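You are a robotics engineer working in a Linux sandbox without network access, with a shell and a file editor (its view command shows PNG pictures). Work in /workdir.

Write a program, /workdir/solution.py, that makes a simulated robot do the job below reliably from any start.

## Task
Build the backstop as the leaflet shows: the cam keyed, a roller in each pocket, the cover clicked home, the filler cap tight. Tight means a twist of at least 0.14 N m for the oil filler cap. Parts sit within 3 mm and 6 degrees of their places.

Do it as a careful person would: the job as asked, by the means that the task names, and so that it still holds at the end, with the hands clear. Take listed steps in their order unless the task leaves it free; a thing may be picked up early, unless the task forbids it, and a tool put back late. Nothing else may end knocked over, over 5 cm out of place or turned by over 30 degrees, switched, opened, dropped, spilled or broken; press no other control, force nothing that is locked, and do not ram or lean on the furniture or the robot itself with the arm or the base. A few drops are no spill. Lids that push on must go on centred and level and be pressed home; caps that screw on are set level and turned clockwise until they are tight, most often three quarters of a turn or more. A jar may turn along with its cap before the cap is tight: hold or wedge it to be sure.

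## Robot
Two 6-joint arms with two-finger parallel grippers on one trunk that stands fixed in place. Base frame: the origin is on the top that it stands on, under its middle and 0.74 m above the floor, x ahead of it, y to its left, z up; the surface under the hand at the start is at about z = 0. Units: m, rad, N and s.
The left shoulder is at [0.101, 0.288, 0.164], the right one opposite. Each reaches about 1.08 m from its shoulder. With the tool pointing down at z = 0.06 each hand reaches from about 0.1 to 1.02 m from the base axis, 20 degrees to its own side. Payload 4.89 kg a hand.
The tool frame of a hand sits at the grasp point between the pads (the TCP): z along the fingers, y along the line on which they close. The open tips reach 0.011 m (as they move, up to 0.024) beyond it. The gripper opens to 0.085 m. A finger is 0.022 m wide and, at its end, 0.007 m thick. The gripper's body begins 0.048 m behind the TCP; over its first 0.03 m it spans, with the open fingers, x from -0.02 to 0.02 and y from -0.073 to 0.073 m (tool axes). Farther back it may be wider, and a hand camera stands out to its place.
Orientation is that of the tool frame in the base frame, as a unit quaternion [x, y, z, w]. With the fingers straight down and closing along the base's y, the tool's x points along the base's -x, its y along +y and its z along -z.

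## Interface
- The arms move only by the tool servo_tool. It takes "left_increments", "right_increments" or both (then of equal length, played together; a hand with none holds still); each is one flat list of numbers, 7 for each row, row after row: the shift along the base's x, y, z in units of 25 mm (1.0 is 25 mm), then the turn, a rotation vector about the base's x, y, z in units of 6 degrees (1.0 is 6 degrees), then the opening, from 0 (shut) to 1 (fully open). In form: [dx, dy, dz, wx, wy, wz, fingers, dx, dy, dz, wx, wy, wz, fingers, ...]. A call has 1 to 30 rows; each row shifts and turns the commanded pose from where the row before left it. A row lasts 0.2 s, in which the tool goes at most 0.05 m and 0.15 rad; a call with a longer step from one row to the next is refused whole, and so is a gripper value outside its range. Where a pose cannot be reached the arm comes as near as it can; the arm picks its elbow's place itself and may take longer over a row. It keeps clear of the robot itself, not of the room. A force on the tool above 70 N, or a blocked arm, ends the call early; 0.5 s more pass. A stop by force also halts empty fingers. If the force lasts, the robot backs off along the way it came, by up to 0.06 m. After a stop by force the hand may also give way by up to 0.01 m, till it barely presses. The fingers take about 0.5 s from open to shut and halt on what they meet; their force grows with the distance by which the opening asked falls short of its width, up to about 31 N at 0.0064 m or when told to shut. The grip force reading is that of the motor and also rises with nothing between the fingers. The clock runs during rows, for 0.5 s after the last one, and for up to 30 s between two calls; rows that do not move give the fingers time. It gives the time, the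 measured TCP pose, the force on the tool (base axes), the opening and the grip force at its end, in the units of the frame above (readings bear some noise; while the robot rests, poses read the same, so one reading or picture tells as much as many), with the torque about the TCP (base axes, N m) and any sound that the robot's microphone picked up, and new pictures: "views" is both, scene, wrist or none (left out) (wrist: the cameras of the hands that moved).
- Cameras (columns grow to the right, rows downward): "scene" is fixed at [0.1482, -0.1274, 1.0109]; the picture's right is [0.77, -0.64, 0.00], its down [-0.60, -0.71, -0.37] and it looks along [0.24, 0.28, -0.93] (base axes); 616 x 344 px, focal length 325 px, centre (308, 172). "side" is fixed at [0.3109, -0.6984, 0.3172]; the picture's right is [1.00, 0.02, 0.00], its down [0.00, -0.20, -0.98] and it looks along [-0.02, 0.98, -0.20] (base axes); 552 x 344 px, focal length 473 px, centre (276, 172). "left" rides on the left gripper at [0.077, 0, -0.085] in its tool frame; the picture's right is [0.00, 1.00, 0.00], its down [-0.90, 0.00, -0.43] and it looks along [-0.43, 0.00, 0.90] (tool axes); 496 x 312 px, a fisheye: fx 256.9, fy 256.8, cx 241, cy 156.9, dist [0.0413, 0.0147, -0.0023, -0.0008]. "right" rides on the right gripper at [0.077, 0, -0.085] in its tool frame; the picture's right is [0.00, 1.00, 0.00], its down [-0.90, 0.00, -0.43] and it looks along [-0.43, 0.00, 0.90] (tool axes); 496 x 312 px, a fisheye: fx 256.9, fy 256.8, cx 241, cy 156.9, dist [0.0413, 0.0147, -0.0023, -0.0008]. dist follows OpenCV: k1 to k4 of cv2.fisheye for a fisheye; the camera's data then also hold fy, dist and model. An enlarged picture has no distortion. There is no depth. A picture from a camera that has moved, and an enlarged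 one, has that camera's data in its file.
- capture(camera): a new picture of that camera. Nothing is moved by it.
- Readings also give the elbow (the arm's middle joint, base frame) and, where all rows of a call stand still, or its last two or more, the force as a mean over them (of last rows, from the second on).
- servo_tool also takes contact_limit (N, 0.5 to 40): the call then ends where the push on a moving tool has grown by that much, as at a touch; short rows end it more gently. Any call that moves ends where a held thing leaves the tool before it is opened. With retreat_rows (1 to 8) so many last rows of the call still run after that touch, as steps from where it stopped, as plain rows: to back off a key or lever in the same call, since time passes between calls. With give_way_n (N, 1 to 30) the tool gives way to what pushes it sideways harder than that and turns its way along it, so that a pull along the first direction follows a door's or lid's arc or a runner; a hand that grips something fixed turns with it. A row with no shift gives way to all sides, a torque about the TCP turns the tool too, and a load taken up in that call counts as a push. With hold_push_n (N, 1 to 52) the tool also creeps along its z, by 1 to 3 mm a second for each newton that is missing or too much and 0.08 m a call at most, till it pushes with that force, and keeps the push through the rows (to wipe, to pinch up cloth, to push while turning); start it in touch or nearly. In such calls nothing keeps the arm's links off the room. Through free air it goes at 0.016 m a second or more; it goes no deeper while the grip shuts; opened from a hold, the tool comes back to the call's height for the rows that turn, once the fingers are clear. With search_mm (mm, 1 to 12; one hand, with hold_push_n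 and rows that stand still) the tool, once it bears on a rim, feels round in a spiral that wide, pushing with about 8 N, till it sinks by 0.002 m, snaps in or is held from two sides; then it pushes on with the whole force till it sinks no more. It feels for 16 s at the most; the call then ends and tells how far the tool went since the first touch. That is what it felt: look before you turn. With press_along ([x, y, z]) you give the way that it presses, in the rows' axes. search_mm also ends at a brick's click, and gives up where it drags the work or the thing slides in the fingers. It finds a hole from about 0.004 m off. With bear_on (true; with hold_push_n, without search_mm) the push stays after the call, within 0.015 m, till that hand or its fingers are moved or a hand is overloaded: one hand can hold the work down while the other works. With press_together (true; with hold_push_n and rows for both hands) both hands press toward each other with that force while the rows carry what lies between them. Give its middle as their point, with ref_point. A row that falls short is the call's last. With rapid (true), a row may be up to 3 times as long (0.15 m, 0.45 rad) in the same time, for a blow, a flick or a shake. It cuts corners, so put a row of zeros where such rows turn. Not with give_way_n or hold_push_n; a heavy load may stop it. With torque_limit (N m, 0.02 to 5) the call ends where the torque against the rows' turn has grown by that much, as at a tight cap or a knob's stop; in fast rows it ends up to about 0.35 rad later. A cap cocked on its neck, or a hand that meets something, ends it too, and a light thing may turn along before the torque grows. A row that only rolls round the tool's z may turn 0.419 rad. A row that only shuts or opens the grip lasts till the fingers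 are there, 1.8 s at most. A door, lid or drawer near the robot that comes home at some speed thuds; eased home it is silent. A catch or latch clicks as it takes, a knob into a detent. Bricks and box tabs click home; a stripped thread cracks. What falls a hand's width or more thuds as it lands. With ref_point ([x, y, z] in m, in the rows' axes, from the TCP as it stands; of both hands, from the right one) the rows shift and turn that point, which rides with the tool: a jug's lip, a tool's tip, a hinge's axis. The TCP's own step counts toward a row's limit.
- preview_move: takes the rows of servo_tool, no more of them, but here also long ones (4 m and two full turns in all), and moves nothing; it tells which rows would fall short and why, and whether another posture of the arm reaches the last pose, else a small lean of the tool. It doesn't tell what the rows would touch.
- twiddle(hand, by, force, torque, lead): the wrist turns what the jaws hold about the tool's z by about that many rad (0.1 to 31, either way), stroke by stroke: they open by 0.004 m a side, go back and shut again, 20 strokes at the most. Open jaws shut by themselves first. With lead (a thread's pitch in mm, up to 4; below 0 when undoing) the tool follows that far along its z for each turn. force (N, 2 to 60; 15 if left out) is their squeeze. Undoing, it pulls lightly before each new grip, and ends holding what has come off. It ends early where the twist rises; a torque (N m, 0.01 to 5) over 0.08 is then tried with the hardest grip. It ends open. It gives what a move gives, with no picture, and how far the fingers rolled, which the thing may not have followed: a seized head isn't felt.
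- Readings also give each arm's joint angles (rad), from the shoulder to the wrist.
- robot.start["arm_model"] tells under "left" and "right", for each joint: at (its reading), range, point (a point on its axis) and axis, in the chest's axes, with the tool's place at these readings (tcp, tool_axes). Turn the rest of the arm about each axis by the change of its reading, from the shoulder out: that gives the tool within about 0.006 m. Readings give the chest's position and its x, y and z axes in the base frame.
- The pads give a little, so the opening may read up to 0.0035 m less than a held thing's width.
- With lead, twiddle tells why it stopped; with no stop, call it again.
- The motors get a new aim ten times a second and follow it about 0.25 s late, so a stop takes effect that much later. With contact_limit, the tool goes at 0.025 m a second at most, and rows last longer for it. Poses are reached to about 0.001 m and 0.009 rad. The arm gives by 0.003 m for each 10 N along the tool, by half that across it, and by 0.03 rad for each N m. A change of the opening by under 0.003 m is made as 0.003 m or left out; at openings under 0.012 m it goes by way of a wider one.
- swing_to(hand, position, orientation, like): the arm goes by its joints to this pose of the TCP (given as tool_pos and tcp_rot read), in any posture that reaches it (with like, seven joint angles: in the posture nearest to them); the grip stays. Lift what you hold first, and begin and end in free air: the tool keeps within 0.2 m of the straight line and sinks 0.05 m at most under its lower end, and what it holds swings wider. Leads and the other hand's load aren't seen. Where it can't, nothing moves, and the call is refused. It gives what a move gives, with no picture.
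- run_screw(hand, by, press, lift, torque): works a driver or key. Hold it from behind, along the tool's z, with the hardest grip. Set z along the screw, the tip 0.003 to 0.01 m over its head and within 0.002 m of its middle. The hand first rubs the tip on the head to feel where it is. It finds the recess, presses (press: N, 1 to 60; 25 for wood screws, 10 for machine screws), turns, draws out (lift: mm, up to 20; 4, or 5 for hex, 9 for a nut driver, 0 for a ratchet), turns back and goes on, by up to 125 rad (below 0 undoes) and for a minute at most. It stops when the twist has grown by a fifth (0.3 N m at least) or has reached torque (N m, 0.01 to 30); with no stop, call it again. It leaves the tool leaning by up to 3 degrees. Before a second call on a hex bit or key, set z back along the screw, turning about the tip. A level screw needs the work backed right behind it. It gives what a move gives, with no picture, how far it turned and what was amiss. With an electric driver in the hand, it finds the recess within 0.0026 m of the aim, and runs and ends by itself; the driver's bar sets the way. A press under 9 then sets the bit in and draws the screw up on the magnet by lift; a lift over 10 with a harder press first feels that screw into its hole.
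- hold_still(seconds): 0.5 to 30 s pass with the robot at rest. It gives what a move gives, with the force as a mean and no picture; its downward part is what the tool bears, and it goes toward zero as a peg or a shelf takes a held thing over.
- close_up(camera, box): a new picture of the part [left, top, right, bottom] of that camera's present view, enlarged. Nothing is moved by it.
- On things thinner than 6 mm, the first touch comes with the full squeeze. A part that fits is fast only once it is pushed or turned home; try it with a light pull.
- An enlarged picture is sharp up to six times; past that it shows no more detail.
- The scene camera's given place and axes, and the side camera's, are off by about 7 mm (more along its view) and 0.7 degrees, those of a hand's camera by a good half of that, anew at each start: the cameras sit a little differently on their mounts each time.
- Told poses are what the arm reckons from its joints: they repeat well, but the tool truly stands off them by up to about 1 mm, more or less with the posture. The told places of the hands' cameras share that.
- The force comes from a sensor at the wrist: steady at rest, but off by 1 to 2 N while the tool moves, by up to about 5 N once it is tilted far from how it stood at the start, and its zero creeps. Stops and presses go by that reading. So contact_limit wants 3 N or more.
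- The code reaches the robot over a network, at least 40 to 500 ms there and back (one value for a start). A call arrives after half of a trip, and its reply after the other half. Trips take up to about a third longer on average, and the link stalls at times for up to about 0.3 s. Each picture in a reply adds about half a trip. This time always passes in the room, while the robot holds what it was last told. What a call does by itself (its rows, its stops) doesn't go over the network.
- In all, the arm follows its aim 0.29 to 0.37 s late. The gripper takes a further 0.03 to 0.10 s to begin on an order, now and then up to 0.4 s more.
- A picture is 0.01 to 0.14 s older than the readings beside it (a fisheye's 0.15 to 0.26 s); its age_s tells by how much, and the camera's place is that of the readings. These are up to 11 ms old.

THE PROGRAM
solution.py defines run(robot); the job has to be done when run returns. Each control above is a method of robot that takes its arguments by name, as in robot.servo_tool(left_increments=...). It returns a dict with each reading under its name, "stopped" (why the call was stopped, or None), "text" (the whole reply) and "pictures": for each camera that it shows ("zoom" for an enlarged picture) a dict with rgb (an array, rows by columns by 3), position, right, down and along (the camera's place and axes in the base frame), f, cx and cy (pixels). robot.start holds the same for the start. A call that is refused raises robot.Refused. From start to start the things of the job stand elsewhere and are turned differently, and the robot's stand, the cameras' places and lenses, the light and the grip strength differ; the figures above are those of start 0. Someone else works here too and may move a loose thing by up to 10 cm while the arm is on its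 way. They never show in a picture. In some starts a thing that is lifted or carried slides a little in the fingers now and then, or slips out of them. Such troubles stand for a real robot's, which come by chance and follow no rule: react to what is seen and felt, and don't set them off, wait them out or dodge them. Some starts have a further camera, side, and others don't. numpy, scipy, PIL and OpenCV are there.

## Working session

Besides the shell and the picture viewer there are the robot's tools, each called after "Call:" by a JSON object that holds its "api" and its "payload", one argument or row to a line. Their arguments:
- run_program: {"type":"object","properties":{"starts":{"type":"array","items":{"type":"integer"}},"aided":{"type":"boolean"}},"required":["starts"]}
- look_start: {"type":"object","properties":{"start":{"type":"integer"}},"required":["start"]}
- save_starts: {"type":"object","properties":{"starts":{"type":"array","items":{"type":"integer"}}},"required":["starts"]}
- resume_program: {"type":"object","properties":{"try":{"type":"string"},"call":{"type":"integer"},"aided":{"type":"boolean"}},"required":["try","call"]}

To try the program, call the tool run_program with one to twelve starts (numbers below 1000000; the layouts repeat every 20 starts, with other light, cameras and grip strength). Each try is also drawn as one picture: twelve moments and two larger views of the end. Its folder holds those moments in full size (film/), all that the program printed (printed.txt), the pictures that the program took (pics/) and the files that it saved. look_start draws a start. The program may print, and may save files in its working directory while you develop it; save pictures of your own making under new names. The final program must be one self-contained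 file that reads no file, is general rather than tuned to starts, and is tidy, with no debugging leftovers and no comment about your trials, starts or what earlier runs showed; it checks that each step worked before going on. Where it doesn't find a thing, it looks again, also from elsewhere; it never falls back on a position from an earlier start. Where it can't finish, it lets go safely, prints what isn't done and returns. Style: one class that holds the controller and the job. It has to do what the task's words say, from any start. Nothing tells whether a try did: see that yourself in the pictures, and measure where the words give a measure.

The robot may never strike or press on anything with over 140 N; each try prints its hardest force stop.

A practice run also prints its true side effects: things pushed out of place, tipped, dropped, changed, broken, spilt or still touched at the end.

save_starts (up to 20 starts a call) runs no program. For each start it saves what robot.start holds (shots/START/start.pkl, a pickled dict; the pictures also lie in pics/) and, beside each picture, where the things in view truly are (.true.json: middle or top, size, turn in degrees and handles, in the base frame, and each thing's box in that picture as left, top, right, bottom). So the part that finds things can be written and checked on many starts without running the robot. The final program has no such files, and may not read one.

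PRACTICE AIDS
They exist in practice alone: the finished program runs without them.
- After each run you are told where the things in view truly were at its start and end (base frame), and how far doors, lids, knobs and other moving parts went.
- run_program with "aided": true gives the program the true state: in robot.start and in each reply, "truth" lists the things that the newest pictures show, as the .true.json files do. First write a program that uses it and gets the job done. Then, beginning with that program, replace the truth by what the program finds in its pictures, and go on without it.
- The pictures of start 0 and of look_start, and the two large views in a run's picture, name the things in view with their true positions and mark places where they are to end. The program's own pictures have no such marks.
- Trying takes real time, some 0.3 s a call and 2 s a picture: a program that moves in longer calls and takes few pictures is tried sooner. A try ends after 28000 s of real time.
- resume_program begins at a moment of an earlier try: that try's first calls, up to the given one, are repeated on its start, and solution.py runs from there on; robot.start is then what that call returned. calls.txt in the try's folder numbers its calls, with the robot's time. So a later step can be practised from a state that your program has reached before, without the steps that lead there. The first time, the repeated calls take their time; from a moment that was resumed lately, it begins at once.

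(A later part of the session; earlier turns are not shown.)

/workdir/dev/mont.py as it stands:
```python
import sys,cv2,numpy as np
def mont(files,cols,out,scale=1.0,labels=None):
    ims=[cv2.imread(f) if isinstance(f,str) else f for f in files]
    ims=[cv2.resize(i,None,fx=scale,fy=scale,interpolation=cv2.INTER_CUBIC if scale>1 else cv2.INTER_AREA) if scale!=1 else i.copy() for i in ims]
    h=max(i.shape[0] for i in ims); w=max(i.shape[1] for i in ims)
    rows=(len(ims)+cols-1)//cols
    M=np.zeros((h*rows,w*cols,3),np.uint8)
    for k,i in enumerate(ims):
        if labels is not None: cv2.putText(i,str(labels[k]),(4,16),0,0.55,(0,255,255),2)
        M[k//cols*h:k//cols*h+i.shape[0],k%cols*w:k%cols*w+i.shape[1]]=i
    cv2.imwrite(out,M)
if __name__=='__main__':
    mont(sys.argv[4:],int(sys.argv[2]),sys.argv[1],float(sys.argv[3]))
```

View /workdir/dev/a.png

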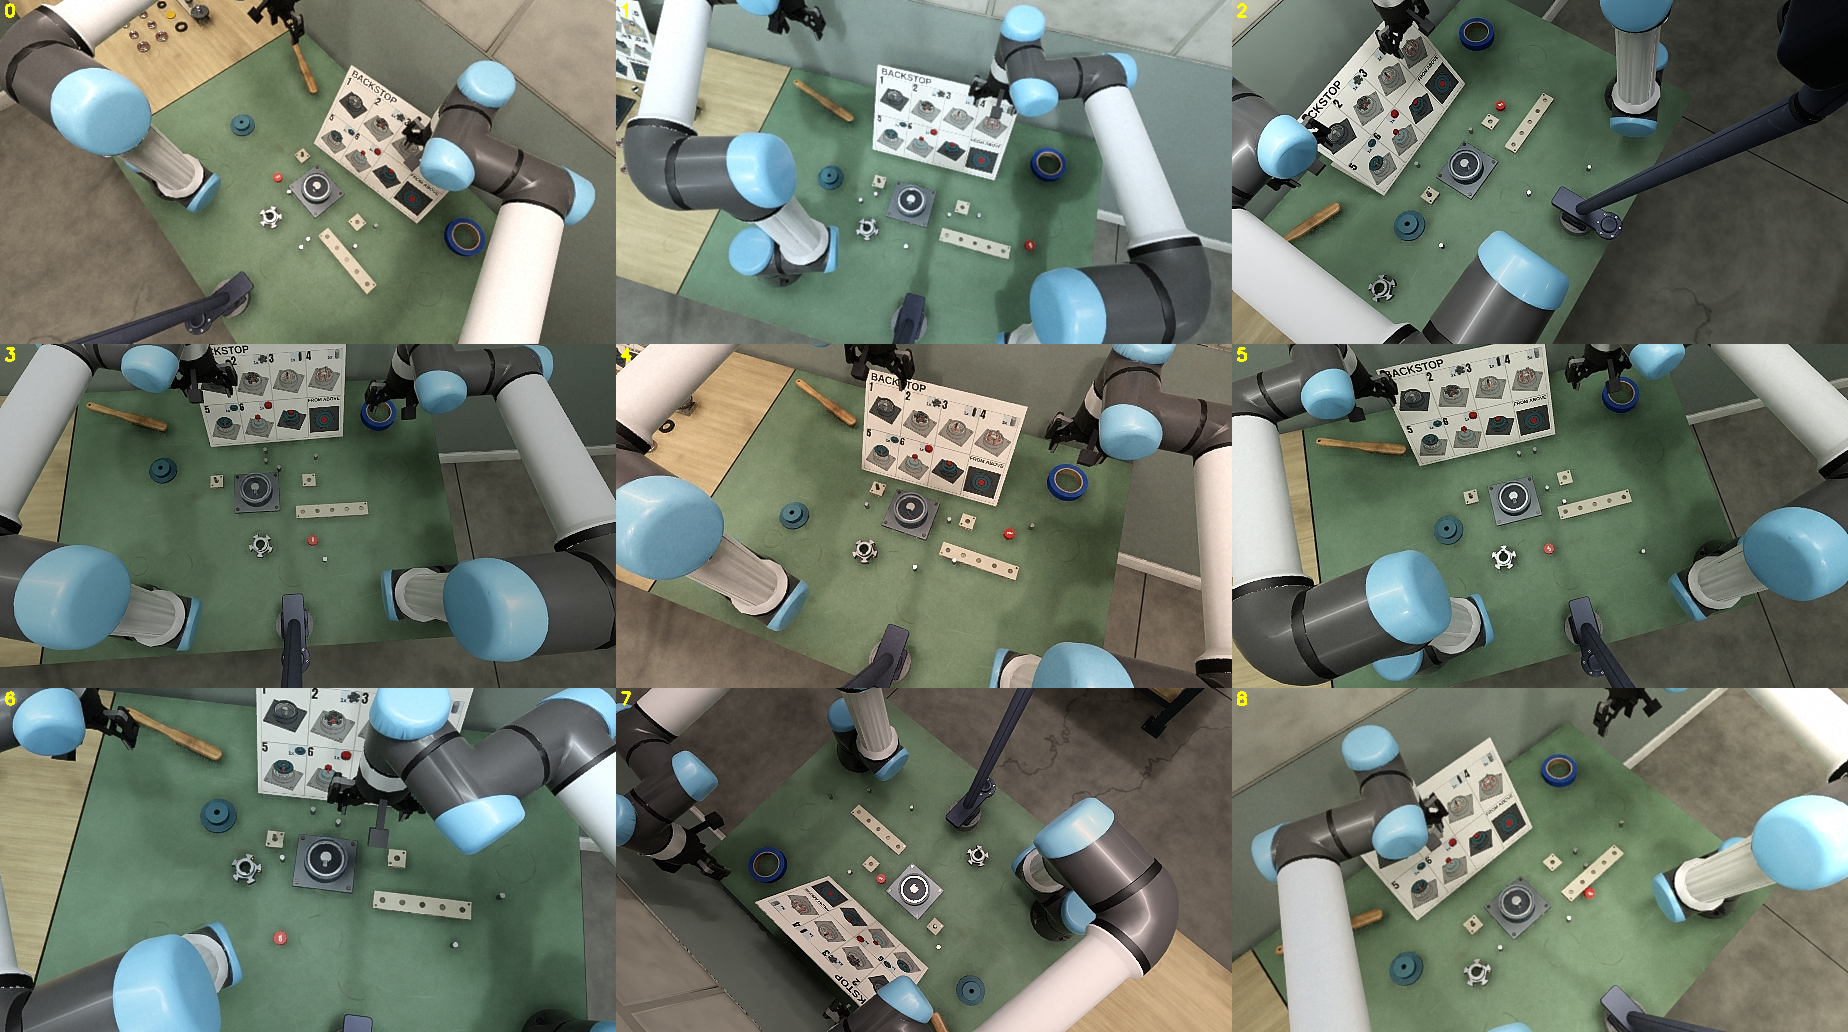

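View /workdir/dev/b.png

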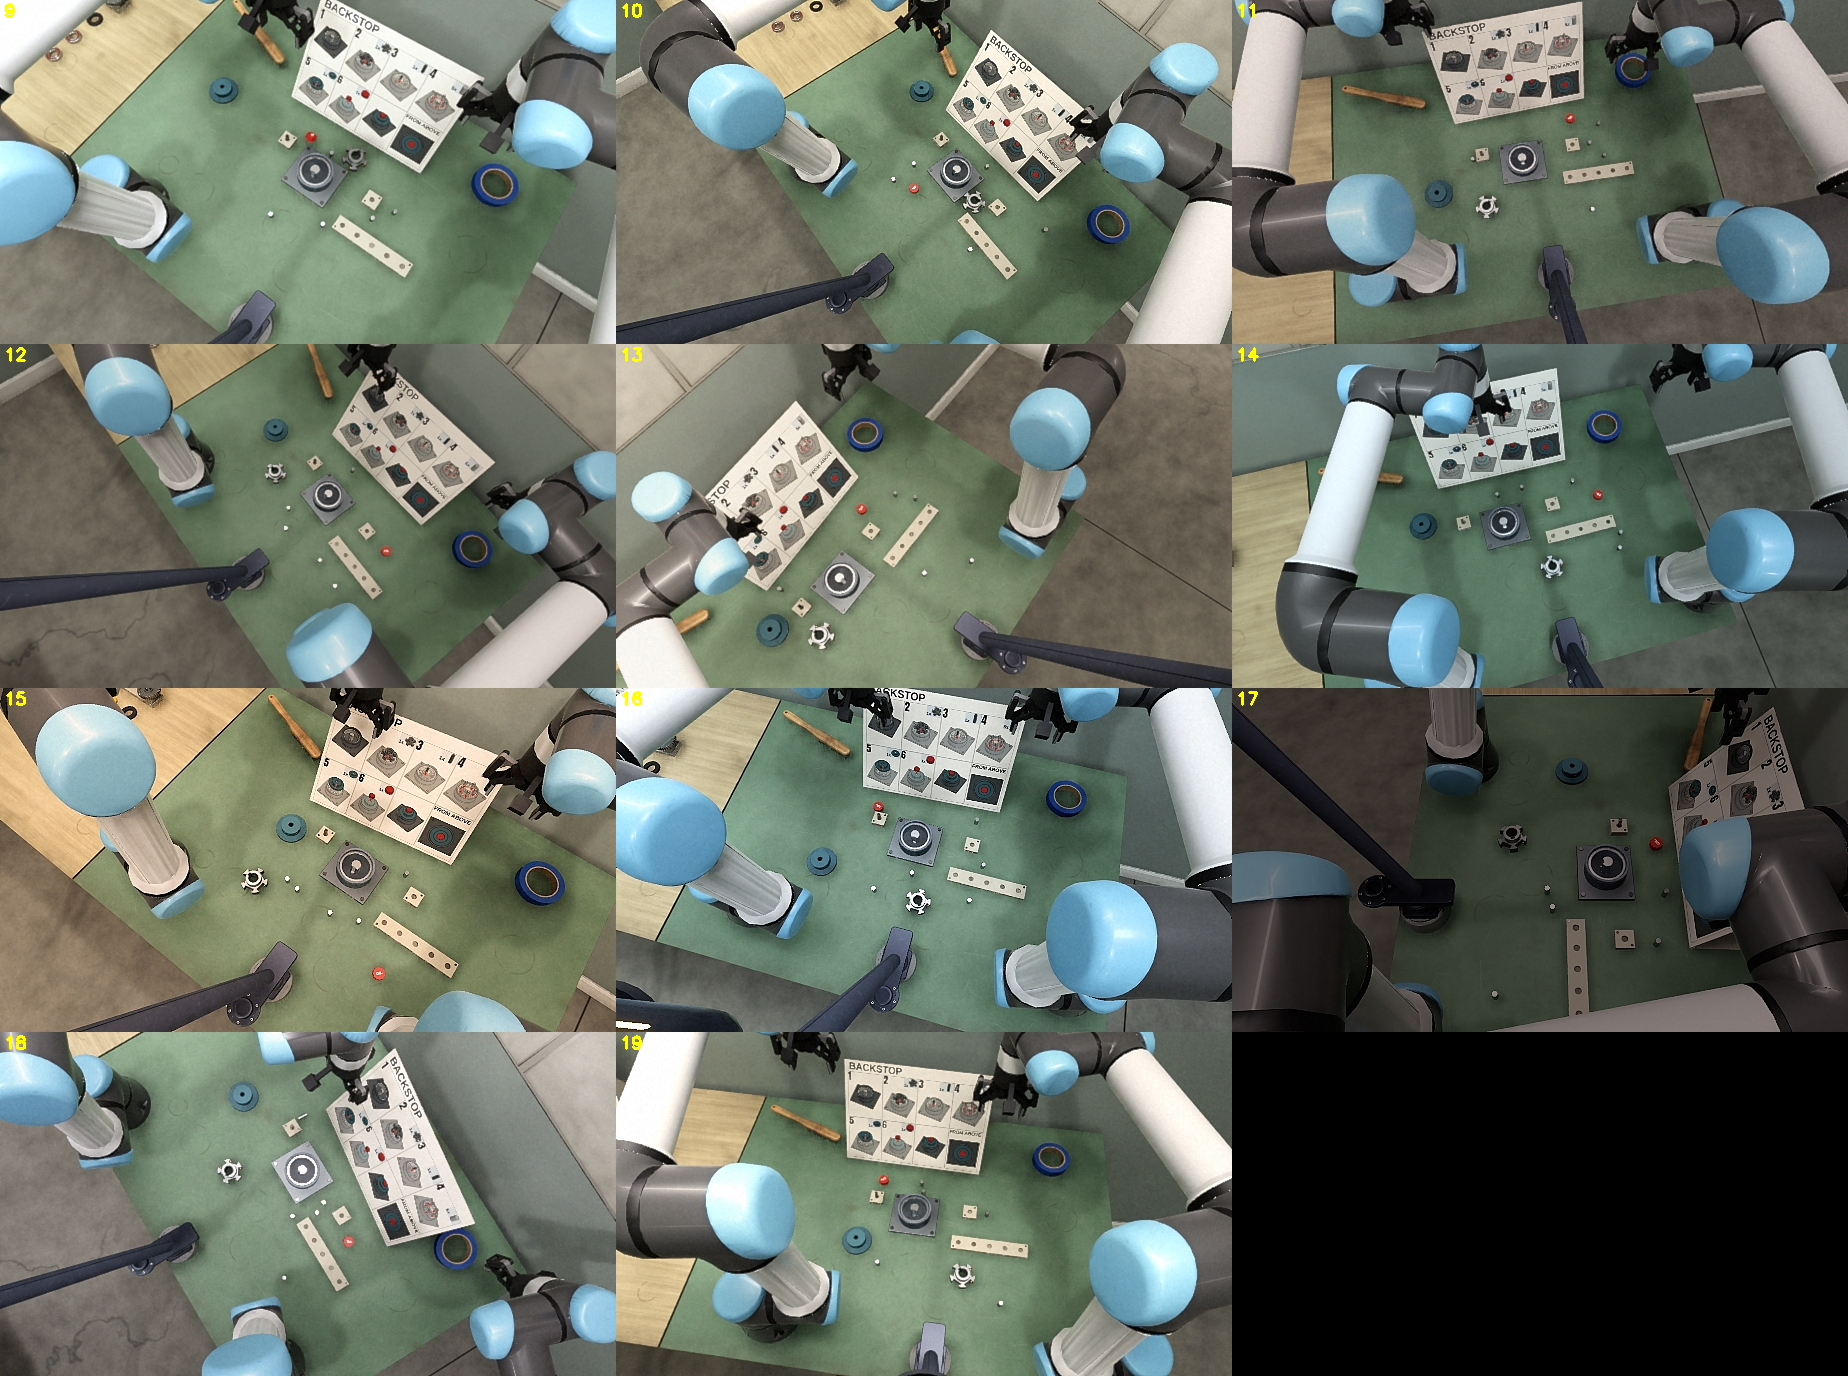

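```bash
cd /workdir; python3 - <<'E'
import json,pickle,numpy as np
for i in range(20):
    d=pickle.load(open(f'shots/{i}/start.pkl','rb'))
    T={}
    for c in d['pictures']:
        for t in json.load(open(f'shots/{i}/pics/000_{c}.true.json'))['things']:
            T[(t['name'],tuple(t['centre']))]=t
    print('==',i,list(d['pictures']), d['left_tool_pos'],d['right_tool_pos'],d['left_tcp_rot'],d['right_tcp_rot'],[ (p['rgb'].shape[:2],p['f']) for p in d['pictures'].values()], d['chest position'])
    print('   '+'; '.join(f"{t['name'].split()[-1]} {t['centre']} y{t['yaw']:.0f}"+(f" t{t['tilt']}" if t['tilt'] else '')+(f" {t['size']}" if t['name'].split()[-1] in ('cam','cover','key','cap') else '') for t in T.values()))
E
```

```text
== 0 ['scene', 'right', 'left', 'side'] [0.5468, 0.4327, 0.3098] [0.556, -0.0747, 0.3164] [0.0, 1.0, 0.0, 0.0] [0.0, 1.0, 0.0, 0.0] [((344, 616), 325.4), ((312, 496), 256.9), ((312, 496), 256.9), ((344, 552), 472.6)] [-0.0, -0.0002, 0.1641]
   cam [0.223, 0.116, 0.017] y-158 [0.069, 0.067, 0.034]; key [0.43, 0.215, 0.022] y-90 [0.008, 0.008, 0.036]; roller [0.317, 0.142, 0.013] y-21; roller [0.364, -0.114, 0.013] y-168; roller [0.454, -0.109, 0.013] y81; roller [0.238, -0.015, 0.013] y-175; roller [0.27, -0.01, 0.013] y18; cover [0.346, 0.44, 0.014] y-85 [0.084, 0.084, 0.027]; cap [0.32, 0.204, 0.012] y171 [0.03, 0.03, 0.023]; leaflet [0.622, 0.038, 0.133] y-80; brush [0.66, 0.495, 0.02] y-110; tape [0.64, -0.305, 0.013] y-90
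== 1 ['scene', 'right', 'left', 'side'] [0.6177, 0.4698, 0.3586] [0.5564, -0.0735, 0.3218] [0.0, 1.0, 0.0, 0.0] [0.0, 1.0, 0.0, 0.001] [((344, 616), 361.8), ((312, 496), 256.9), ((312, 496), 256.9), ((344, 552), 463.0)] [-0.0, 0.0, 0.1638]
   cam [0.223, 0.202, 0.017] y146 [0.069, 0.067, 0.034]; key [0.38, 0.215, 0.022] y-90 [0.008, 0.008, 0.036]; roller [0.303, 0.25, 0.013] y-51; roller [0.202, 0.071, 0.013] y-19; roller [0.335, 0.211, 0.013] y-87; roller [0.357, -0.121, 0.013] y-40; roller [0.333, -0.03, 0.013] y-108; cover [0.354, 0.375, 0.014] y-110 [0.084, 0.084, 0.027]; cap [0.307, -0.289, 0.012] y33 [0.03, 0.03, 0.023]; leaflet [0.586, 0.066, 0.133] y-90; brush [0.61, 0.495, 0.02] y-110; tape [0.59, -0.305, 0.013] y-90
== 2 ['scene', 'right', 'left', 'side'] [0.4882, 0.277, 0.3404] [0.5535, -0.0928, 0.2801] [-0.001, 1.0, 0.0, -0.001] [0.0, 1.0, 0.0, 0.001] [((344, 616), 398.9), ((312, 496), 256.9), ((312, 496), 256.9), ((344, 552), 472.6)] [0.0001, -0.0001, 0.1639]
   cam [0.33, 0.43, 0.017] y-171 [0.069, 0.067, 0.034]; key [0.38, 0.165, 0.022] y-90 [0.008, 0.008, 0.036]; roller [0.266, 0.26, 0.013] y-130; roller [0.467, 0.112, 0.013] y139; roller [0.401, -0.059, 0.013] y-40; roller [0.15, 0.014, 0.013] y-49; roller [0.045, -0.142, 0.013] y-143; cover [0.377, 0.263, 0.014] y-64 [0.084, 0.084, 0.027]; cap [0.373, -0.174, 0.012] y54 [0.03, 0.03, 0.023]; leaflet [0.599, 0.03, 0.133] y-87; brush [0.61, 0.445, 0.02] y-110; tape [0.59, -0.355, 0.013] y-90
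== 3 ['scene', 'right', 'left', 'side'] [0.5353, 0.1684, 0.3008] [0.4918, -0.2686, 0.2707] [0.0, 1.0, 0.0, 0.001] [0.0, 1.0, 0.001, 0.0] [((344, 616), 355.1), ((312, 496), 256.9), ((312, 496), 256.9), ((344, 552), 472.6)] [0.0002, 0.0001, 0.1639]
   cam [0.223, 0.086, 0.017] y-95 [0.069, 0.067, 0.034]; key [0.43, 0.215, 0.022] y-90 [0.008, 0.008, 0.036]; roller [0.525, 0.065, 0.013] y70; roller [0.463, 0.024, 0.013] y-137; roller [0.496, -0.091, 0.013] y13; roller [0.489, 0.064, 0.013] y-159; roller [0.171, -0.095, 0.013] y157; cover [0.48, 0.383, 0.014] y-8 [0.084, 0.084, 0.027]; cap [0.229, -0.064, 0.012] y175 [0.03, 0.03, 0.023]; leaflet [0.656, 0.03, 0.133] y-88; tape [0.64, -0.305, 0.013] y-90; brush [0.66, 0.495, 0.02] y-110
== 4 ['scene', 'right', 'left', 'side'] [0.5248, 0.1986, 0.3637] [0.5054, -0.244, 0.3271] [0.0, 1.0, 0.0, 0.0] [0.0, 1.0, 0.0, 0.0] [((344, 616), 380.3), ((312, 496), 256.9), ((312, 496), 256.9), ((344, 552), 472.6)] [0.0, -0.0001, 0.1639]
   cam [0.239, 0.173, 0.017] y-65 [0.069, 0.067, 0.034]; key [0.43, 0.215, 0.022] y-90 [0.008, 0.008, 0.036]; roller [0.24, 0.027, 0.013] y75; roller [0.368, 0.223, 0.013] y-61; roller [0.294, -0.066, 0.013] y-34; roller [0.464, -0.238, 0.013] y34; roller [0.404, -0.015, 0.013] y-174; cover [0.271, 0.412, 0.014] y88 [0.084, 0.084, 0.027]; cap [0.42, -0.185, 0.012] y-62 [0.03, 0.03, 0.023]; leaflet [0.584, 0.085, 0.133] y-88; tape [0.64, -0.305, 0.013] y-90; brush [0.66, 0.495, 0.02] y-110
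== 5 ['scene', 'right', 'left', 'side'] [0.6044, 0.3584, 0.2954] [0.5389, -0.1545, 0.2941] [0.0, 1.0, 0.0, 0.0] [0.0, 1.0, 0.0, 0.0] [((344, 616), 382.3), ((312, 496), 256.9), ((312, 496), 256.9), ((344, 552), 452.2)] [0.0002, -0.0, 0.1641]
   cam [0.233, 0.162, 0.017] y81 [0.069, 0.067, 0.034]; key [0.43, 0.215, 0.022] y-90 [0.008, 0.008, 0.036]; roller [0.525, 0.0, 0.013] y-102; roller [0.526, 0.048, 0.013] y119; roller [0.153, -0.218, 0.013] y-131; roller [0.347, -0.043, 0.013] y-43; roller [0.4, -0.006, 0.013] y-7; cover [0.352, 0.3, 0.014] y147 [0.084, 0.084, 0.027]; cap [0.226, 0.035, 0.012] y29 [0.03, 0.03, 0.023]; brush [0.66, 0.495, 0.02] y-110; leaflet [0.662, 0.135, 0.133] y-90; tape [0.64, -0.305, 0.013] y-90
== 6 ['scene', 'right', 'left', 'side'] [0.4793, 0.5051, 0.3029] [0.3871, 0.0315, 0.3444] [0.0, 1.0, 0.0, 0.001] [0.0, 1.0, 0.0, 0.001] [((344, 616), 472.6), ((312, 496), 256.9), ((312, 496), 256.9), ((344, 552), 472.6)] [0.0002, 0.0001, 0.1639]
   cam [0.352, 0.269, 0.017] y-56 [0.069, 0.067, 0.034]; key [0.43, 0.215, 0.022] y-90 [0.008, 0.008, 0.036]; roller [0.386, 0.192, 0.013] y123; roller [0.359, -0.298, 0.013] y-15; roller [0.51, 0.137, 0.013] y-158; roller [0.24, -0.199, 0.013] y-53; roller [0.487, 0.077, 0.013] y141; cover [0.474, 0.356, 0.014] y161 [0.084, 0.084, 0.027]; cap [0.209, 0.172, 0.012] y13 [0.03, 0.03, 0.023]; brush [0.66, 0.495, 0.02] y-110; leaflet [0.641, 0.063, 0.133] y-89
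== 7 ['scene', 'right', 'left', 'side'] [0.5994, 0.1879, 0.3142] [0.5789, -0.3218, 0.3033] [0.0, 1.0, 0.0, -0.001] [-0.001, 1.0, 0.0, 0.001] [((344, 616), 355.3), ((312, 496), 256.9), ((312, 496), 256.9), ((344, 552), 472.6)] [-0.0, -0.0001, 0.1639]
   cam [0.075, 0.119, 0.017] y-58 [0.069, 0.067, 0.034]; key [0.33, 0.165, 0.022] y-90 [0.008, 0.008, 0.036]; roller [0.369, 0.213, 0.013] y39; roller [0.383, -0.145, 0.013] y48; roller [0.244, -0.374, 0.013] y94; cover [0.398, 0.365, 0.014] y122 [0.084, 0.084, 0.027]; cap [0.333, -0.057, 0.012] y103 [0.03, 0.03, 0.023]; tape [0.54, -0.355, 0.013] y-90; leaflet [0.532, 0.021, 0.133] y-90; brush [0.56, 0.445, 0.02] y-110
== 8 ['scene', 'right', 'left', 'side'] [0.5514, 0.1024, 0.2994] [0.4824, -0.4214, 0.3229] [0.0, 1.0, 0.0, 0.0] [0.0, 1.0, 0.0, -0.001] [((344, 616), 399.7), ((312, 496), 256.9), ((312, 496), 256.9), ((344, 552), 472.6)] [-0.0, -0.0001, 0.1641]
   cam [0.325, 0.185, 0.017] y-17 [0.069, 0.067, 0.034]; key [0.43, 0.115, 0.022] y-90 [0.008, 0.008, 0.036]; roller [0.269, -0.08, 0.013] y-18; roller [0.334, 0.103, 0.013] y78; roller [0.4, -0.237, 0.013] y-38; roller [0.371, -0.402, 0.013] y-17; roller [0.348, -0.225, 0.013] y-52; cover [0.46, 0.31, 0.014] y63 [0.084, 0.084, 0.027]; cap [0.287, -0.173, 0.012] y42 t41 [0.03, 0.03, 0.023]; leaflet [0.642, 0.007, 0.133] y-90; tape [0.64, -0.405, 0.013] y-90; brush [0.66, 0.395, 0.02] y-110
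== 9 ['scene', 'right', 'left', 'side'] [0.4983, 0.2579, 0.3572] [0.5311, -0.1795, 0.3659] [0.0, 1.0, 0.0, 0.0] [0.0, 1.0, 0.001, 0.0] [((344, 616), 400.0), ((312, 496), 256.9), ((312, 496), 256.9), ((344, 552), 472.6)] [-0.0, -0.0, 0.1642]
   cam [0.492, 0.034, 0.017] y84 [0.069, 0.067, 0.034]; key [0.43, 0.215, 0.022] y-90 [0.008, 0.008, 0.036]; roller [0.464, 0.093, 0.013] y23; roller [0.236, 0.123, 0.013] y57; roller [0.425, -0.13, 0.013] y31; roller [0.377, -0.092, 0.013] y54; roller [0.291, 0.001, 0.013] y7; cover [0.451, 0.462, 0.014] y22 [0.084, 0.084, 0.027]; cap [0.471, 0.167, 0.012] y18 t41 [0.03, 0.03, 0.023]; leaflet [0.65, 0.082, 0.133] y-89; tape [0.64, -0.305, 0.013] y-90; brush [0.66, 0.495, 0.02] y-110
== 10 ['scene', 'right', 'left', 'side'] [0.5071, 0.379, 0.28] [0.5472, -0.1229, 0.3485] [-0.001, 1.0, 0.0, 0.001] [0.0, 1.0, 0.0, 0.0] [((344, 616), 343.6), ((312, 496), 256.9), ((312, 496), 256.9), ((344, 552), 472.6)] [0.0, -0.0, 0.1642]
   cam [0.375, -0.009, 0.017] y45 [0.069, 0.067, 0.034]; key [0.43, 0.215, 0.022] y-90 [0.008, 0.008, 0.036]; roller [0.226, 0.198, 0.013] y123; roller [0.482, -0.201, 0.013] y50; roller [0.307, 0.2, 0.013] y-89; roller [0.481, 0.052, 0.013] y174; roller [0.272, -0.108, 0.013] y127; cover [0.497, 0.402, 0.014] y127 [0.084, 0.084, 0.027]; cap [0.259, 0.137, 0.012] y-170 [0.03, 0.03, 0.023]; brush [0.66, 0.495, 0.02] y-110; leaflet [0.618, 0.088, 0.133] y-88; tape [0.64, -0.305, 0.013] y-90
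== 11 ['scene', 'right', 'left', 'side'] [0.6227, 0.2726, 0.291] [0.4955, -0.264, 0.2626] [0.0, 1.0, 0.0, 0.0] [0.0, 1.0, 0.0, 0.001] [((344, 616), 347.2), ((312, 496), 256.9), ((312, 496), 256.9), ((344, 552), 472.6)] [-0.0003, -0.0, 0.164]
   cam [0.218, 0.168, 0.017] y46 [0.069, 0.067, 0.034]; key [0.38, 0.165, 0.022] y-90 [0.008, 0.008, 0.036]; roller [0.368, 0.194, 0.013] y-27; roller [0.366, -0.167, 0.013] y-55; roller [0.32, -0.204, 0.013] y-13; roller [0.426, -0.207, 0.013] y30; roller [0.163, -0.137, 0.013] y17; cover [0.28, 0.309, 0.014] y152 [0.084, 0.084, 0.027]; cap [0.455, -0.122, 0.012] y130 [0.03, 0.03, 0.023]; tape [0.59, -0.355, 0.013] y-90; brush [0.61, 0.445, 0.02] y-110; leaflet [0.605, 0.036, 0.133] y-87
== 12 ['scene', 'right', 'left', 'side'] [0.5368, 0.162, 0.3278] [0.564, -0.3092, 0.2969] [0.0, 1.0, 0.0, 0.001] [-0.001, 1.0, 0.0, 0.0] [((344, 616), 351.5), ((312, 496), 256.9), ((312, 496), 256.9), ((344, 552), 472.6)] [0.0, 0.0001, 0.1638]
   cam [0.257, 0.216, 0.017] y-175 [0.069, 0.067, 0.034]; key [0.38, 0.165, 0.022] y-90 [0.008, 0.008, 0.036]; roller [0.185, -0.186, 0.013] y164; roller [0.218, 0.092, 0.013] y-68; roller [0.172, 0.044, 0.013] y-37; roller [0.462, 0.07, 0.013] y-86; roller [0.197, -0.099, 0.013] y-3; cover [0.351, 0.346, 0.014] y-50 [0.084, 0.084, 0.027]; cap [0.375, -0.2, 0.012] y-21 [0.03, 0.03, 0.023]; tape [0.59, -0.355, 0.013] y-90; leaflet [0.603, 0.013, 0.133] y-86; brush [0.61, 0.445, 0.02] y-110
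== 13 ['scene', 'right', 'left', 'side'] [0.5286, 0.1872, 0.2866] [0.6143, -0.2786, 0.2971] [0.0, 1.0, 0.0, 0.0] [-0.001, 1.0, -0.001, -0.003] [((344, 616), 400.5), ((312, 496), 256.9), ((312, 496), 256.9), ((344, 552), 472.6)] [0.0001, -0.0, 0.164]
   cam [0.34, 0.238, 0.017] y89 [0.069, 0.067, 0.034]; key [0.43, 0.215, 0.022] y-90 [0.008, 0.008, 0.036]; roller [0.136, -0.165, 0.013] y-41; roller [0.51, 0.214, 0.013] y-138; roller [0.436, -0.199, 0.013] y89; roller [0.38, -0.224, 0.013] y161; roller [0.221, -0.057, 0.013] y17; cover [0.454, 0.306, 0.014] y-102 [0.084, 0.084, 0.027]; cap [0.484, -0.101, 0.012] y99 [0.03, 0.03, 0.023]; leaflet [0.649, 0.036, 0.133] y-87; tape [0.64, -0.305, 0.013] y-90; brush [0.66, 0.495, 0.02] y-110
== 14 ['scene', 'right', 'left', 'side'] [0.5551, 0.0824, 0.3276] [0.548, -0.4105, 0.3152] [0.0, 1.0, 0.0, 0.0] [0.0, 1.0, 0.0, 0.0] [((344, 616), 375.2), ((312, 496), 256.9), ((312, 496), 256.9), ((344, 552), 447.6)] [0.0001, 0.0, 0.1641]
   cam [0.228, -0.012, 0.017] y92 [0.069, 0.067, 0.034]; key [0.43, 0.215, 0.022] y-90 [0.008, 0.008, 0.036]; roller [0.277, -0.24, 0.013] y-113; roller [0.477, -0.146, 0.013] y18; roller [0.232, -0.222, 0.013] y-69; roller [0.497, 0.015, 0.013] y-57; roller [0.492, 0.095, 0.013] y-144; cover [0.454, 0.339, 0.014] y-152 [0.084, 0.084, 0.027]; cap [0.41, -0.211, 0.012] y46 [0.03, 0.03, 0.023]; leaflet [0.659, 0.062, 0.133] y-91; tape [0.64, -0.305, 0.013] y-90
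== 15 ['scene', 'right', 'left', 'side'] [0.5406, 0.1505, 0.2709] [0.5218, -0.2056, 0.3135] [0.0, 1.0, 0.0, 0.0] [0.0, 1.0, 0.0, 0.0] [((344, 616), 392.8), ((312, 496), 256.9), ((312, 496), 256.9), ((344, 552), 472.6)] [-0.0, -0.0001, 0.1639]
   cam [0.166, 0.188, 0.017] y174 [0.069, 0.067, 0.034]; key [0.38, 0.115, 0.022] y-90 [0.008, 0.008, 0.036]; roller [0.209, -0.019, 0.013] y-167; roller [0.217, 0.119, 0.013] y172; roller [0.211, 0.084, 0.013] y154; roller [0.234, -0.087, 0.013] y-24; roller [0.41, -0.118, 0.013] y-2; cover [0.344, 0.204, 0.014] y-60 [0.084, 0.084, 0.027]; cap [0.158, -0.194, 0.012] y-40 [0.03, 0.03, 0.023]; leaflet [0.571, 0.022, 0.133] y-82; brush [0.61, 0.395, 0.02] y-110; tape [0.59, -0.405, 0.013] y-90
== 16 ['scene', 'right', 'left', 'side'] [0.5163, 0.2192, 0.2587] [0.5309, -0.182, 0.3195] [0.0, 1.0, 0.0, 0.0] [0.0, 1.0, 0.001, 0.001] [((344, 616), 366.8), ((312, 496), 256.9), ((312, 496), 256.9), ((344, 552), 472.6)] [-0.0, 0.0, 0.1638]
   cam [0.168, -0.01, 0.017] y-56 [0.069, 0.067, 0.034]; key [0.38, 0.165, 0.022] y-90 [0.008, 0.008, 0.036]; roller [0.315, -0.158, 0.013] y150; roller [0.24, 0.027, 0.013] y-28; roller [0.17, 0.115, 0.013] y118; roller [0.446, -0.111, 0.013] y-169; roller [0.206, -0.142, 0.013] y177; cover [0.212, 0.284, 0.014] y8 [0.084, 0.084, 0.027]; cap [0.414, 0.179, 0.012] y79 [0.03, 0.03, 0.023]; leaflet [0.582, 0.044, 0.133] y-87; brush [0.61, 0.445, 0.02] y-110; tape [0.59, -0.355, 0.013] y-90
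== 17 ['scene', 'right', 'left', 'side'] [0.6032, 0.2932, 0.2623] [0.5234, -0.2029, 0.3662] [0.0, 1.0, 0.0, 0.0] [0.0, 1.0, 0.0, 0.0] [((344, 616), 467.3), ((312, 496), 256.9), ((312, 496), 256.9), ((344, 552), 421.7)] [0.0, -0.0001, 0.164]
   cam [0.179, 0.183, 0.017] y11 [0.069, 0.067, 0.034]; key [0.43, 0.215, 0.022] y-90 [0.008, 0.008, 0.036]; roller [0.158, -0.182, 0.013] y45; roller [0.26, 0.045, 0.013] y54; roller [0.486, -0.073, 0.013] y-79; roller [0.517, 0.04, 0.013] y-124; roller [0.271, 0.002, 0.013] y-24; cover [0.324, 0.39, 0.014] y-47 [0.084, 0.084, 0.027]; cap [0.511, 0.164, 0.012] y126 [0.03, 0.03, 0.023]; leaflet [0.655, 0.125, 0.133] y-92; brush [0.66, 0.495, 0.02] y-110; tape [0.64, -0.305, 0.013] y-90
== 18 ['scene', 'right', 'left', 'side'] [0.553, 0.0929, 0.2647] [0.602, -0.456, 0.2926] [0.0, 1.0, 0.0, 0.0] [0.0, 1.0, -0.001, 0.001] [((344, 616), 413.0), ((312, 496), 256.9), ((312, 496), 256.9), ((344, 552), 465.7)] [0.0, 0.0002, 0.164]
   cam [0.219, 0.1, 0.017] y-50 [0.069, 0.067, 0.034]; key [0.43, 0.115, 0.022] y-90 [0.008, 0.008, 0.036]; roller [0.473, 0.13, 0.006] y-95 t90; roller [0.304, -0.096, 0.013] y-158; roller [0.198, -0.227, 0.013] y-123; roller [0.365, -0.122, 0.013] y-99; roller [0.395, -0.108, 0.013] y92; cover [0.359, 0.265, 0.014] y-77 [0.084, 0.084, 0.027]; cap [0.399, -0.235, 0.012] y137 [0.03, 0.03, 0.023]; leaflet [0.607, -0.108, 0.133] y-98; tape [0.64, -0.405, 0.013] y-90; brush [0.66, 0.395, 0.02] y-110
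== 19 ['scene', 'right', 'left', 'side'] [0.5695, 0.3625, 0.3665] [0.5524, -0.0965, 0.3053] [-0.002, 1.0, 0.0, 0.0] [0.0, 1.0, 0.0, -0.001] [((344, 616), 381.9), ((312, 496), 256.9), ((312, 496), 256.9), ((344, 552), 472.6)] [0.0, 0.0, 0.1641]
   cam [0.225, -0.059, 0.017] y135 [0.069, 0.067, 0.034]; key [0.43, 0.215, 0.022] y-90 [0.008, 0.008, 0.036]; roller [0.495, 0.089, 0.013] y-34; roller [0.464, 0.079, 0.013] y-28; roller [0.227, 0.174, 0.013] y143; roller [0.419, -0.115, 0.013] y171; roller [0.161, -0.165, 0.013] y146; cover [0.288, 0.246, 0.014] y84 [0.084, 0.084, 0.027]; cap [0.489, 0.205, 0.012] y135 [0.03, 0.03, 0.023]; leaflet [0.656, 0.126, 0.133] y-91; brush [0.66, 0.495, 0.02] y-110; tape [0.64, -0.305, 0.013] y-90
```

```bash
cd /workdir; cat > solution.py <<'E'
import numpy as np, cv2, pickle
from scipy.spatial.transform import Rotation as Rot

def run(robot):
    st = robot.start
    def move(hand, pos, R, op=1.0):
        nonlocal st
        p0 = np.array(st[hand+'_tool_pos']); R0 = Rot.from_quat(st[hand+'_tcp_rot'])
        d = np.array(pos)-p0; w = (R*R0.inv()).as_rotvec()
        n = int(max(1, np.ceil(np.linalg.norm(d)/0.03), np.ceil(np.linalg.norm(w)/0.12)))
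        rows = [list(d/n/0.025)+list(w/n/np.radians(6))+[op]]*n
        for i in range(0, n, 30):
            st = robot.servo_tool(**{hand+'_increments': sum(rows[i:i+30], [])})
        st = robot.hold_still(seconds=0.5)
        print(st['text'])
    D = Rot.from_quat([0,1,0,0])
    def tilt(a): return Rot.from_rotvec([0,-np.radians(a),0])*D
    move('left', [0.45,0.45,0.33], D)
    move('right', [0.40,0.05,0.30], tilt(25))
    r = robot.capture(camera='right')
    print(r['text'])
    for box in ([80,0,250,156],[240,0,410,156],[80,100,250,256],[240,100,410,256]):
        r = robot.close_up(camera='right', box=box)
        print(r['text']); print({k:(v if k!='rgb' else v.shape) for k,v in r['pictures']['zoom'].items()})
    move('right', [0.40,0.08,0.16], tilt(-25))
    r = robot.capture(camera='right')
    r = robot.close_up(camera='right', box=[160,80,320,220])
    print(r['text']); print({k:(v if k!='rgb' else v.shape) for k,v in r['pictures']['zoom'].items()})
    move('right', [0.223,0.116,0.16], tilt(-25))
    r = robot.capture(camera='right')
    r = robot.close_up(camera='right', box=[160,80,320,220])
    r = robot.close_up(camera='side', box=[200,180,380,300])
    r = robot.close_up(camera='side', box=[380,120,552,300])
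E
```

```text
(no output)
```

Call:
{"api": "run_program", "payload": {
  "starts": [0],
  "aided": true
}}

```text
start 0: the program ran to its end; ended at 14 s after 19 calls; force stops 0; side effects: none; picture: runs/002_start0/film.png
truly, at the start (base frame, m): star cam middle [0.223, 0.116, 0.017], turned -158.0 degrees; black shaft key middle [0.43, 0.215, 0.022], turned -90.0 degrees; clutch roller middle [0.317, 0.142, 0.013], turned -21.0 degrees; clutch roller middle [0.364, -0.114, 0.013], turned -168.0 degrees; clutch roller middle [0.454, -0.109, 0.013], turned 81.0 degrees; clutch roller middle [0.238, -0.015, 0.013], turned -175.0 degrees; clutch roller middle [0.27, -0.01, 0.013], turned 18.0 degrees; backstop cover middle [0.346, 0.44, 0.014], turned -85.0 degrees; oil filler cap middle [0.32, 0.204, 0.012], turned 171.0 degrees; backstop leaflet middle [0.622, 0.038, 0.133], turned -80.0 degrees; wire brush middle [0.66, 0.495, 0.02], turned -110.0 degrees; masking tape middle [0.64, -0.305, 0.013], turned -90.0 degrees
truly, at the end (base frame, m): star cam middle [0.223, 0.116, 0.017], turned -158.0 degrees; black shaft key middle [0.43, 0.215, 0.022], turned -90.0 degrees; clutch roller middle [0.317, 0.142, 0.013], turned -21.0 degrees; clutch roller middle [0.364, -0.114, 0.013], turned -168.0 degrees; clutch roller middle [0.454, -0.109, 0.013], turned 81.0 degrees; clutch roller middle [0.238, -0.015, 0.013], turned -175.0 degrees; clutch roller middle [0.27, -0.01, 0.013], turned 18.0 degrees; backstop cover middle [0.346, 0.44, 0.014], turned -85.0 degrees; oil filler cap middle [0.32, 0.204, 0.012], turned 171.0 degrees; wire brush middle [0.66, 0.495, 0.02], turned -110.0 degrees; backstop leaflet middle [0.622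, 0.038, 0.133], turned -80.0 degrees
.9, 'age_s': 0.233, 'rgb': (496, 496, 3)}
2.47 times; it has an f, cx and cy of its own
{'position': array([0.294 , 0.0493, 0.3446]), 'right': array([-0.0048,  1.    , -0.0026]), 'down': array([0.6382, 0.0051, 0.7699]), 'along': array([ 0.7699,  0.002 , -0.6382]), 'f': 635.5, 'cx': 472.4, 'cy': 183.0, 'age_s': 0.253, 'rgb': (496, 496, 3)}
2.43 times; it has an f, cx and cy of its own
{'position': array([0.294 , 0.0493, 0.3446]), 'right': array([-0.0048,  1.    , -0.0026]), 'down': array([0.6382, 0.0051, 0.7699]), 'along': array([ 0.7699,  0.002 , -0.6382]), 'f': 623.5, 'cx': 2.2, 'cy': 183.3, 'age_s': 0.252, 'rgb': (496, 496, 3)}
clock: 9.9
left_tool_pos: [0.4503, 0.4498, 0.33]
left_tcp_rot: [0.0, 1.0, 0.0, 0.0]
left_ft_force: [0.3, -0.7, -0.5]
left_mean force: [0.38, -0.77, -0.54]
left_torque: [0.11, 0.03, 0.01]
left_opening: 0.0851
left_grip_force: 0.1
left_joint angles: [-0.426, -0.297, 0.0, 1.862, 1.567, 1.571, -0.426]
left_elbow: [-0.0499, 0.3621, 0.5711]
right_tool_pos: [0.3998, 0.0791, 0.1601]
right_tcp_rot: [0.003, 0.977, 0.001, -0.213]
right_ft_force: [0.8, 0.1, 0.4]
right_mean force: [0.81, 0.24, 0.36]
right_torque: [-0.04, 0.06, 0.02]
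right_opening: 0.0851
right_grip_force: 0.0
right_joint angles: [0.644, 0.459, 0.0, 1.452, 1.562, 1.316, 0.607]
right_elbow: [0.2062, -0.301, 0.545]
chest position: [-0.0, -0.0002, 0.1641]
chest axes: [[1.0, 0.0, 0.0], [0.0, 1.0, 0.0], [0.0, 0.0, 1.0]]
2.93 times; it has an f, cx and cy of its own
{'position': array([0.3648, 0.0788, 0.2693]), 'right': array([ 0.0069,  1.    , -0.0013]), 'down': array([ 0.9998, -0.0068,  0.0144]), 'along': array([ 0.0144, -0.0014, -0.9999]), 'f': 752.9, 'cx': 251.1, 'cy': 270.1, 'age_s': 0.231, 'rgb': (496, 496, 3)}
clock: 13.3
left_tool_pos: [0.4502, 0.4497, 0.33]
left_tcp_rot: [0.0, 1.0, 0.0, 0.0]
left_ft_force: [0.2, -1.1, -0.8]
left_mean force: [0.36, -0.69, -0.57]
left_torque: [0.16, 0.01, 0.01]
left_opening: 0.0851
left_grip_force: 0.1
left_joint angles: [-0.426, -0.297, 0.0, 1.862, 1.567, 1.571, -0.426]
left_elbow: [-0.0499, 0.3621, 0.5711]
right_tool_pos: [0.223, 0.1168, 0.1603]
right_tcp_rot: [-0.001, 0.976, -0.002, -0.218]
right_ft_force: [0.8, -0.4, 0.0]
right_mean force: [0.73, -0.3, -0.05]
right_torque: [0.05, 0.09, -0.01]
right_opening: 0.0851
right_grip_force: 0.0
right_joint angles: [0.887, 0.314, 0.0, 1.677, 1.7, 1.237, 0.834]
right_elbow: [0.137, -0.314, 0.5679]
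chest position: [-0.0, -0.0002, 0.1641]
chest axes: [[1.0, 0.0, 0.0], [0.0, 1.0, 0.0], [0.0, 0.0, 1.0]]
```

```bash
cd /workdir; ls -R runs/002_start0 | head -60; cat runs/002_start0/calls.txt | cut -c1-200
```

```text
runs/002_start0:
calls.txt
film
film.png
pics
printed.txt
solution.py

runs/002_start0/film:
00_0s.png
01_0s.png
02_6s.png
03_6s.png
04_6s.png
05_6s.png
06_12s.png
07_12s.png
08_12s.png
09_12s.png
10_14s.png
11_14s.png

runs/002_start0/pics:
000_left.json
000_left.png
000_right.json
000_right.png
000_scene.json
000_scene.png
000_side.json
000_side.png
006_right.json
006_right.png
007_zoom.json
007_zoom.png
008_zoom.json
008_zoom.png
009_zoom.json
009_zoom.png
010_zoom.json
010_zoom.png
013_right.json
013_right.png
014_zoom.json
014_zoom.png
018_right.json
018_right.png
019_zoom.json
019_zoom.png
020_zoom.json
020_zoom.png
021_zoom.json
021_zoom.png
1 1.5 s servo_tool
2 2.5 s hold_still
3 4.6 s servo_tool
4 5.7 s hold_still
5 5.7 s capture
6 5.8 s close_up
7 6.0 s close_up
8 6.1 s close_up
9 6.2 s close_up
10 8.8 s servo_tool
11 9.9 s hold_still
12 10.0 s capture
13 10.1 s close_up
14 12.2 s servo_tool
15 13.3 s hold_still
16 13.3 s capture
17 13.5 s close_up
18 13.6 s close_up
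19 13.7 s close_up
```

```bash
cd /workdir; P=runs/002_start0/pics; python3 dev/mont.py dev/a.png 2 1.6 $P/007_zoom.png $P/008_zoom.png $P/009_zoom.png $P/010_zoom.png;  python3 dev/mont.py dev/b.png 3 1.2 $P/006_right.png $P/013_right.png $P/014_zoom.png $P/018_right.png $P/019_zoom.png $P/020_zoom.png
```

```text
(no output)
```

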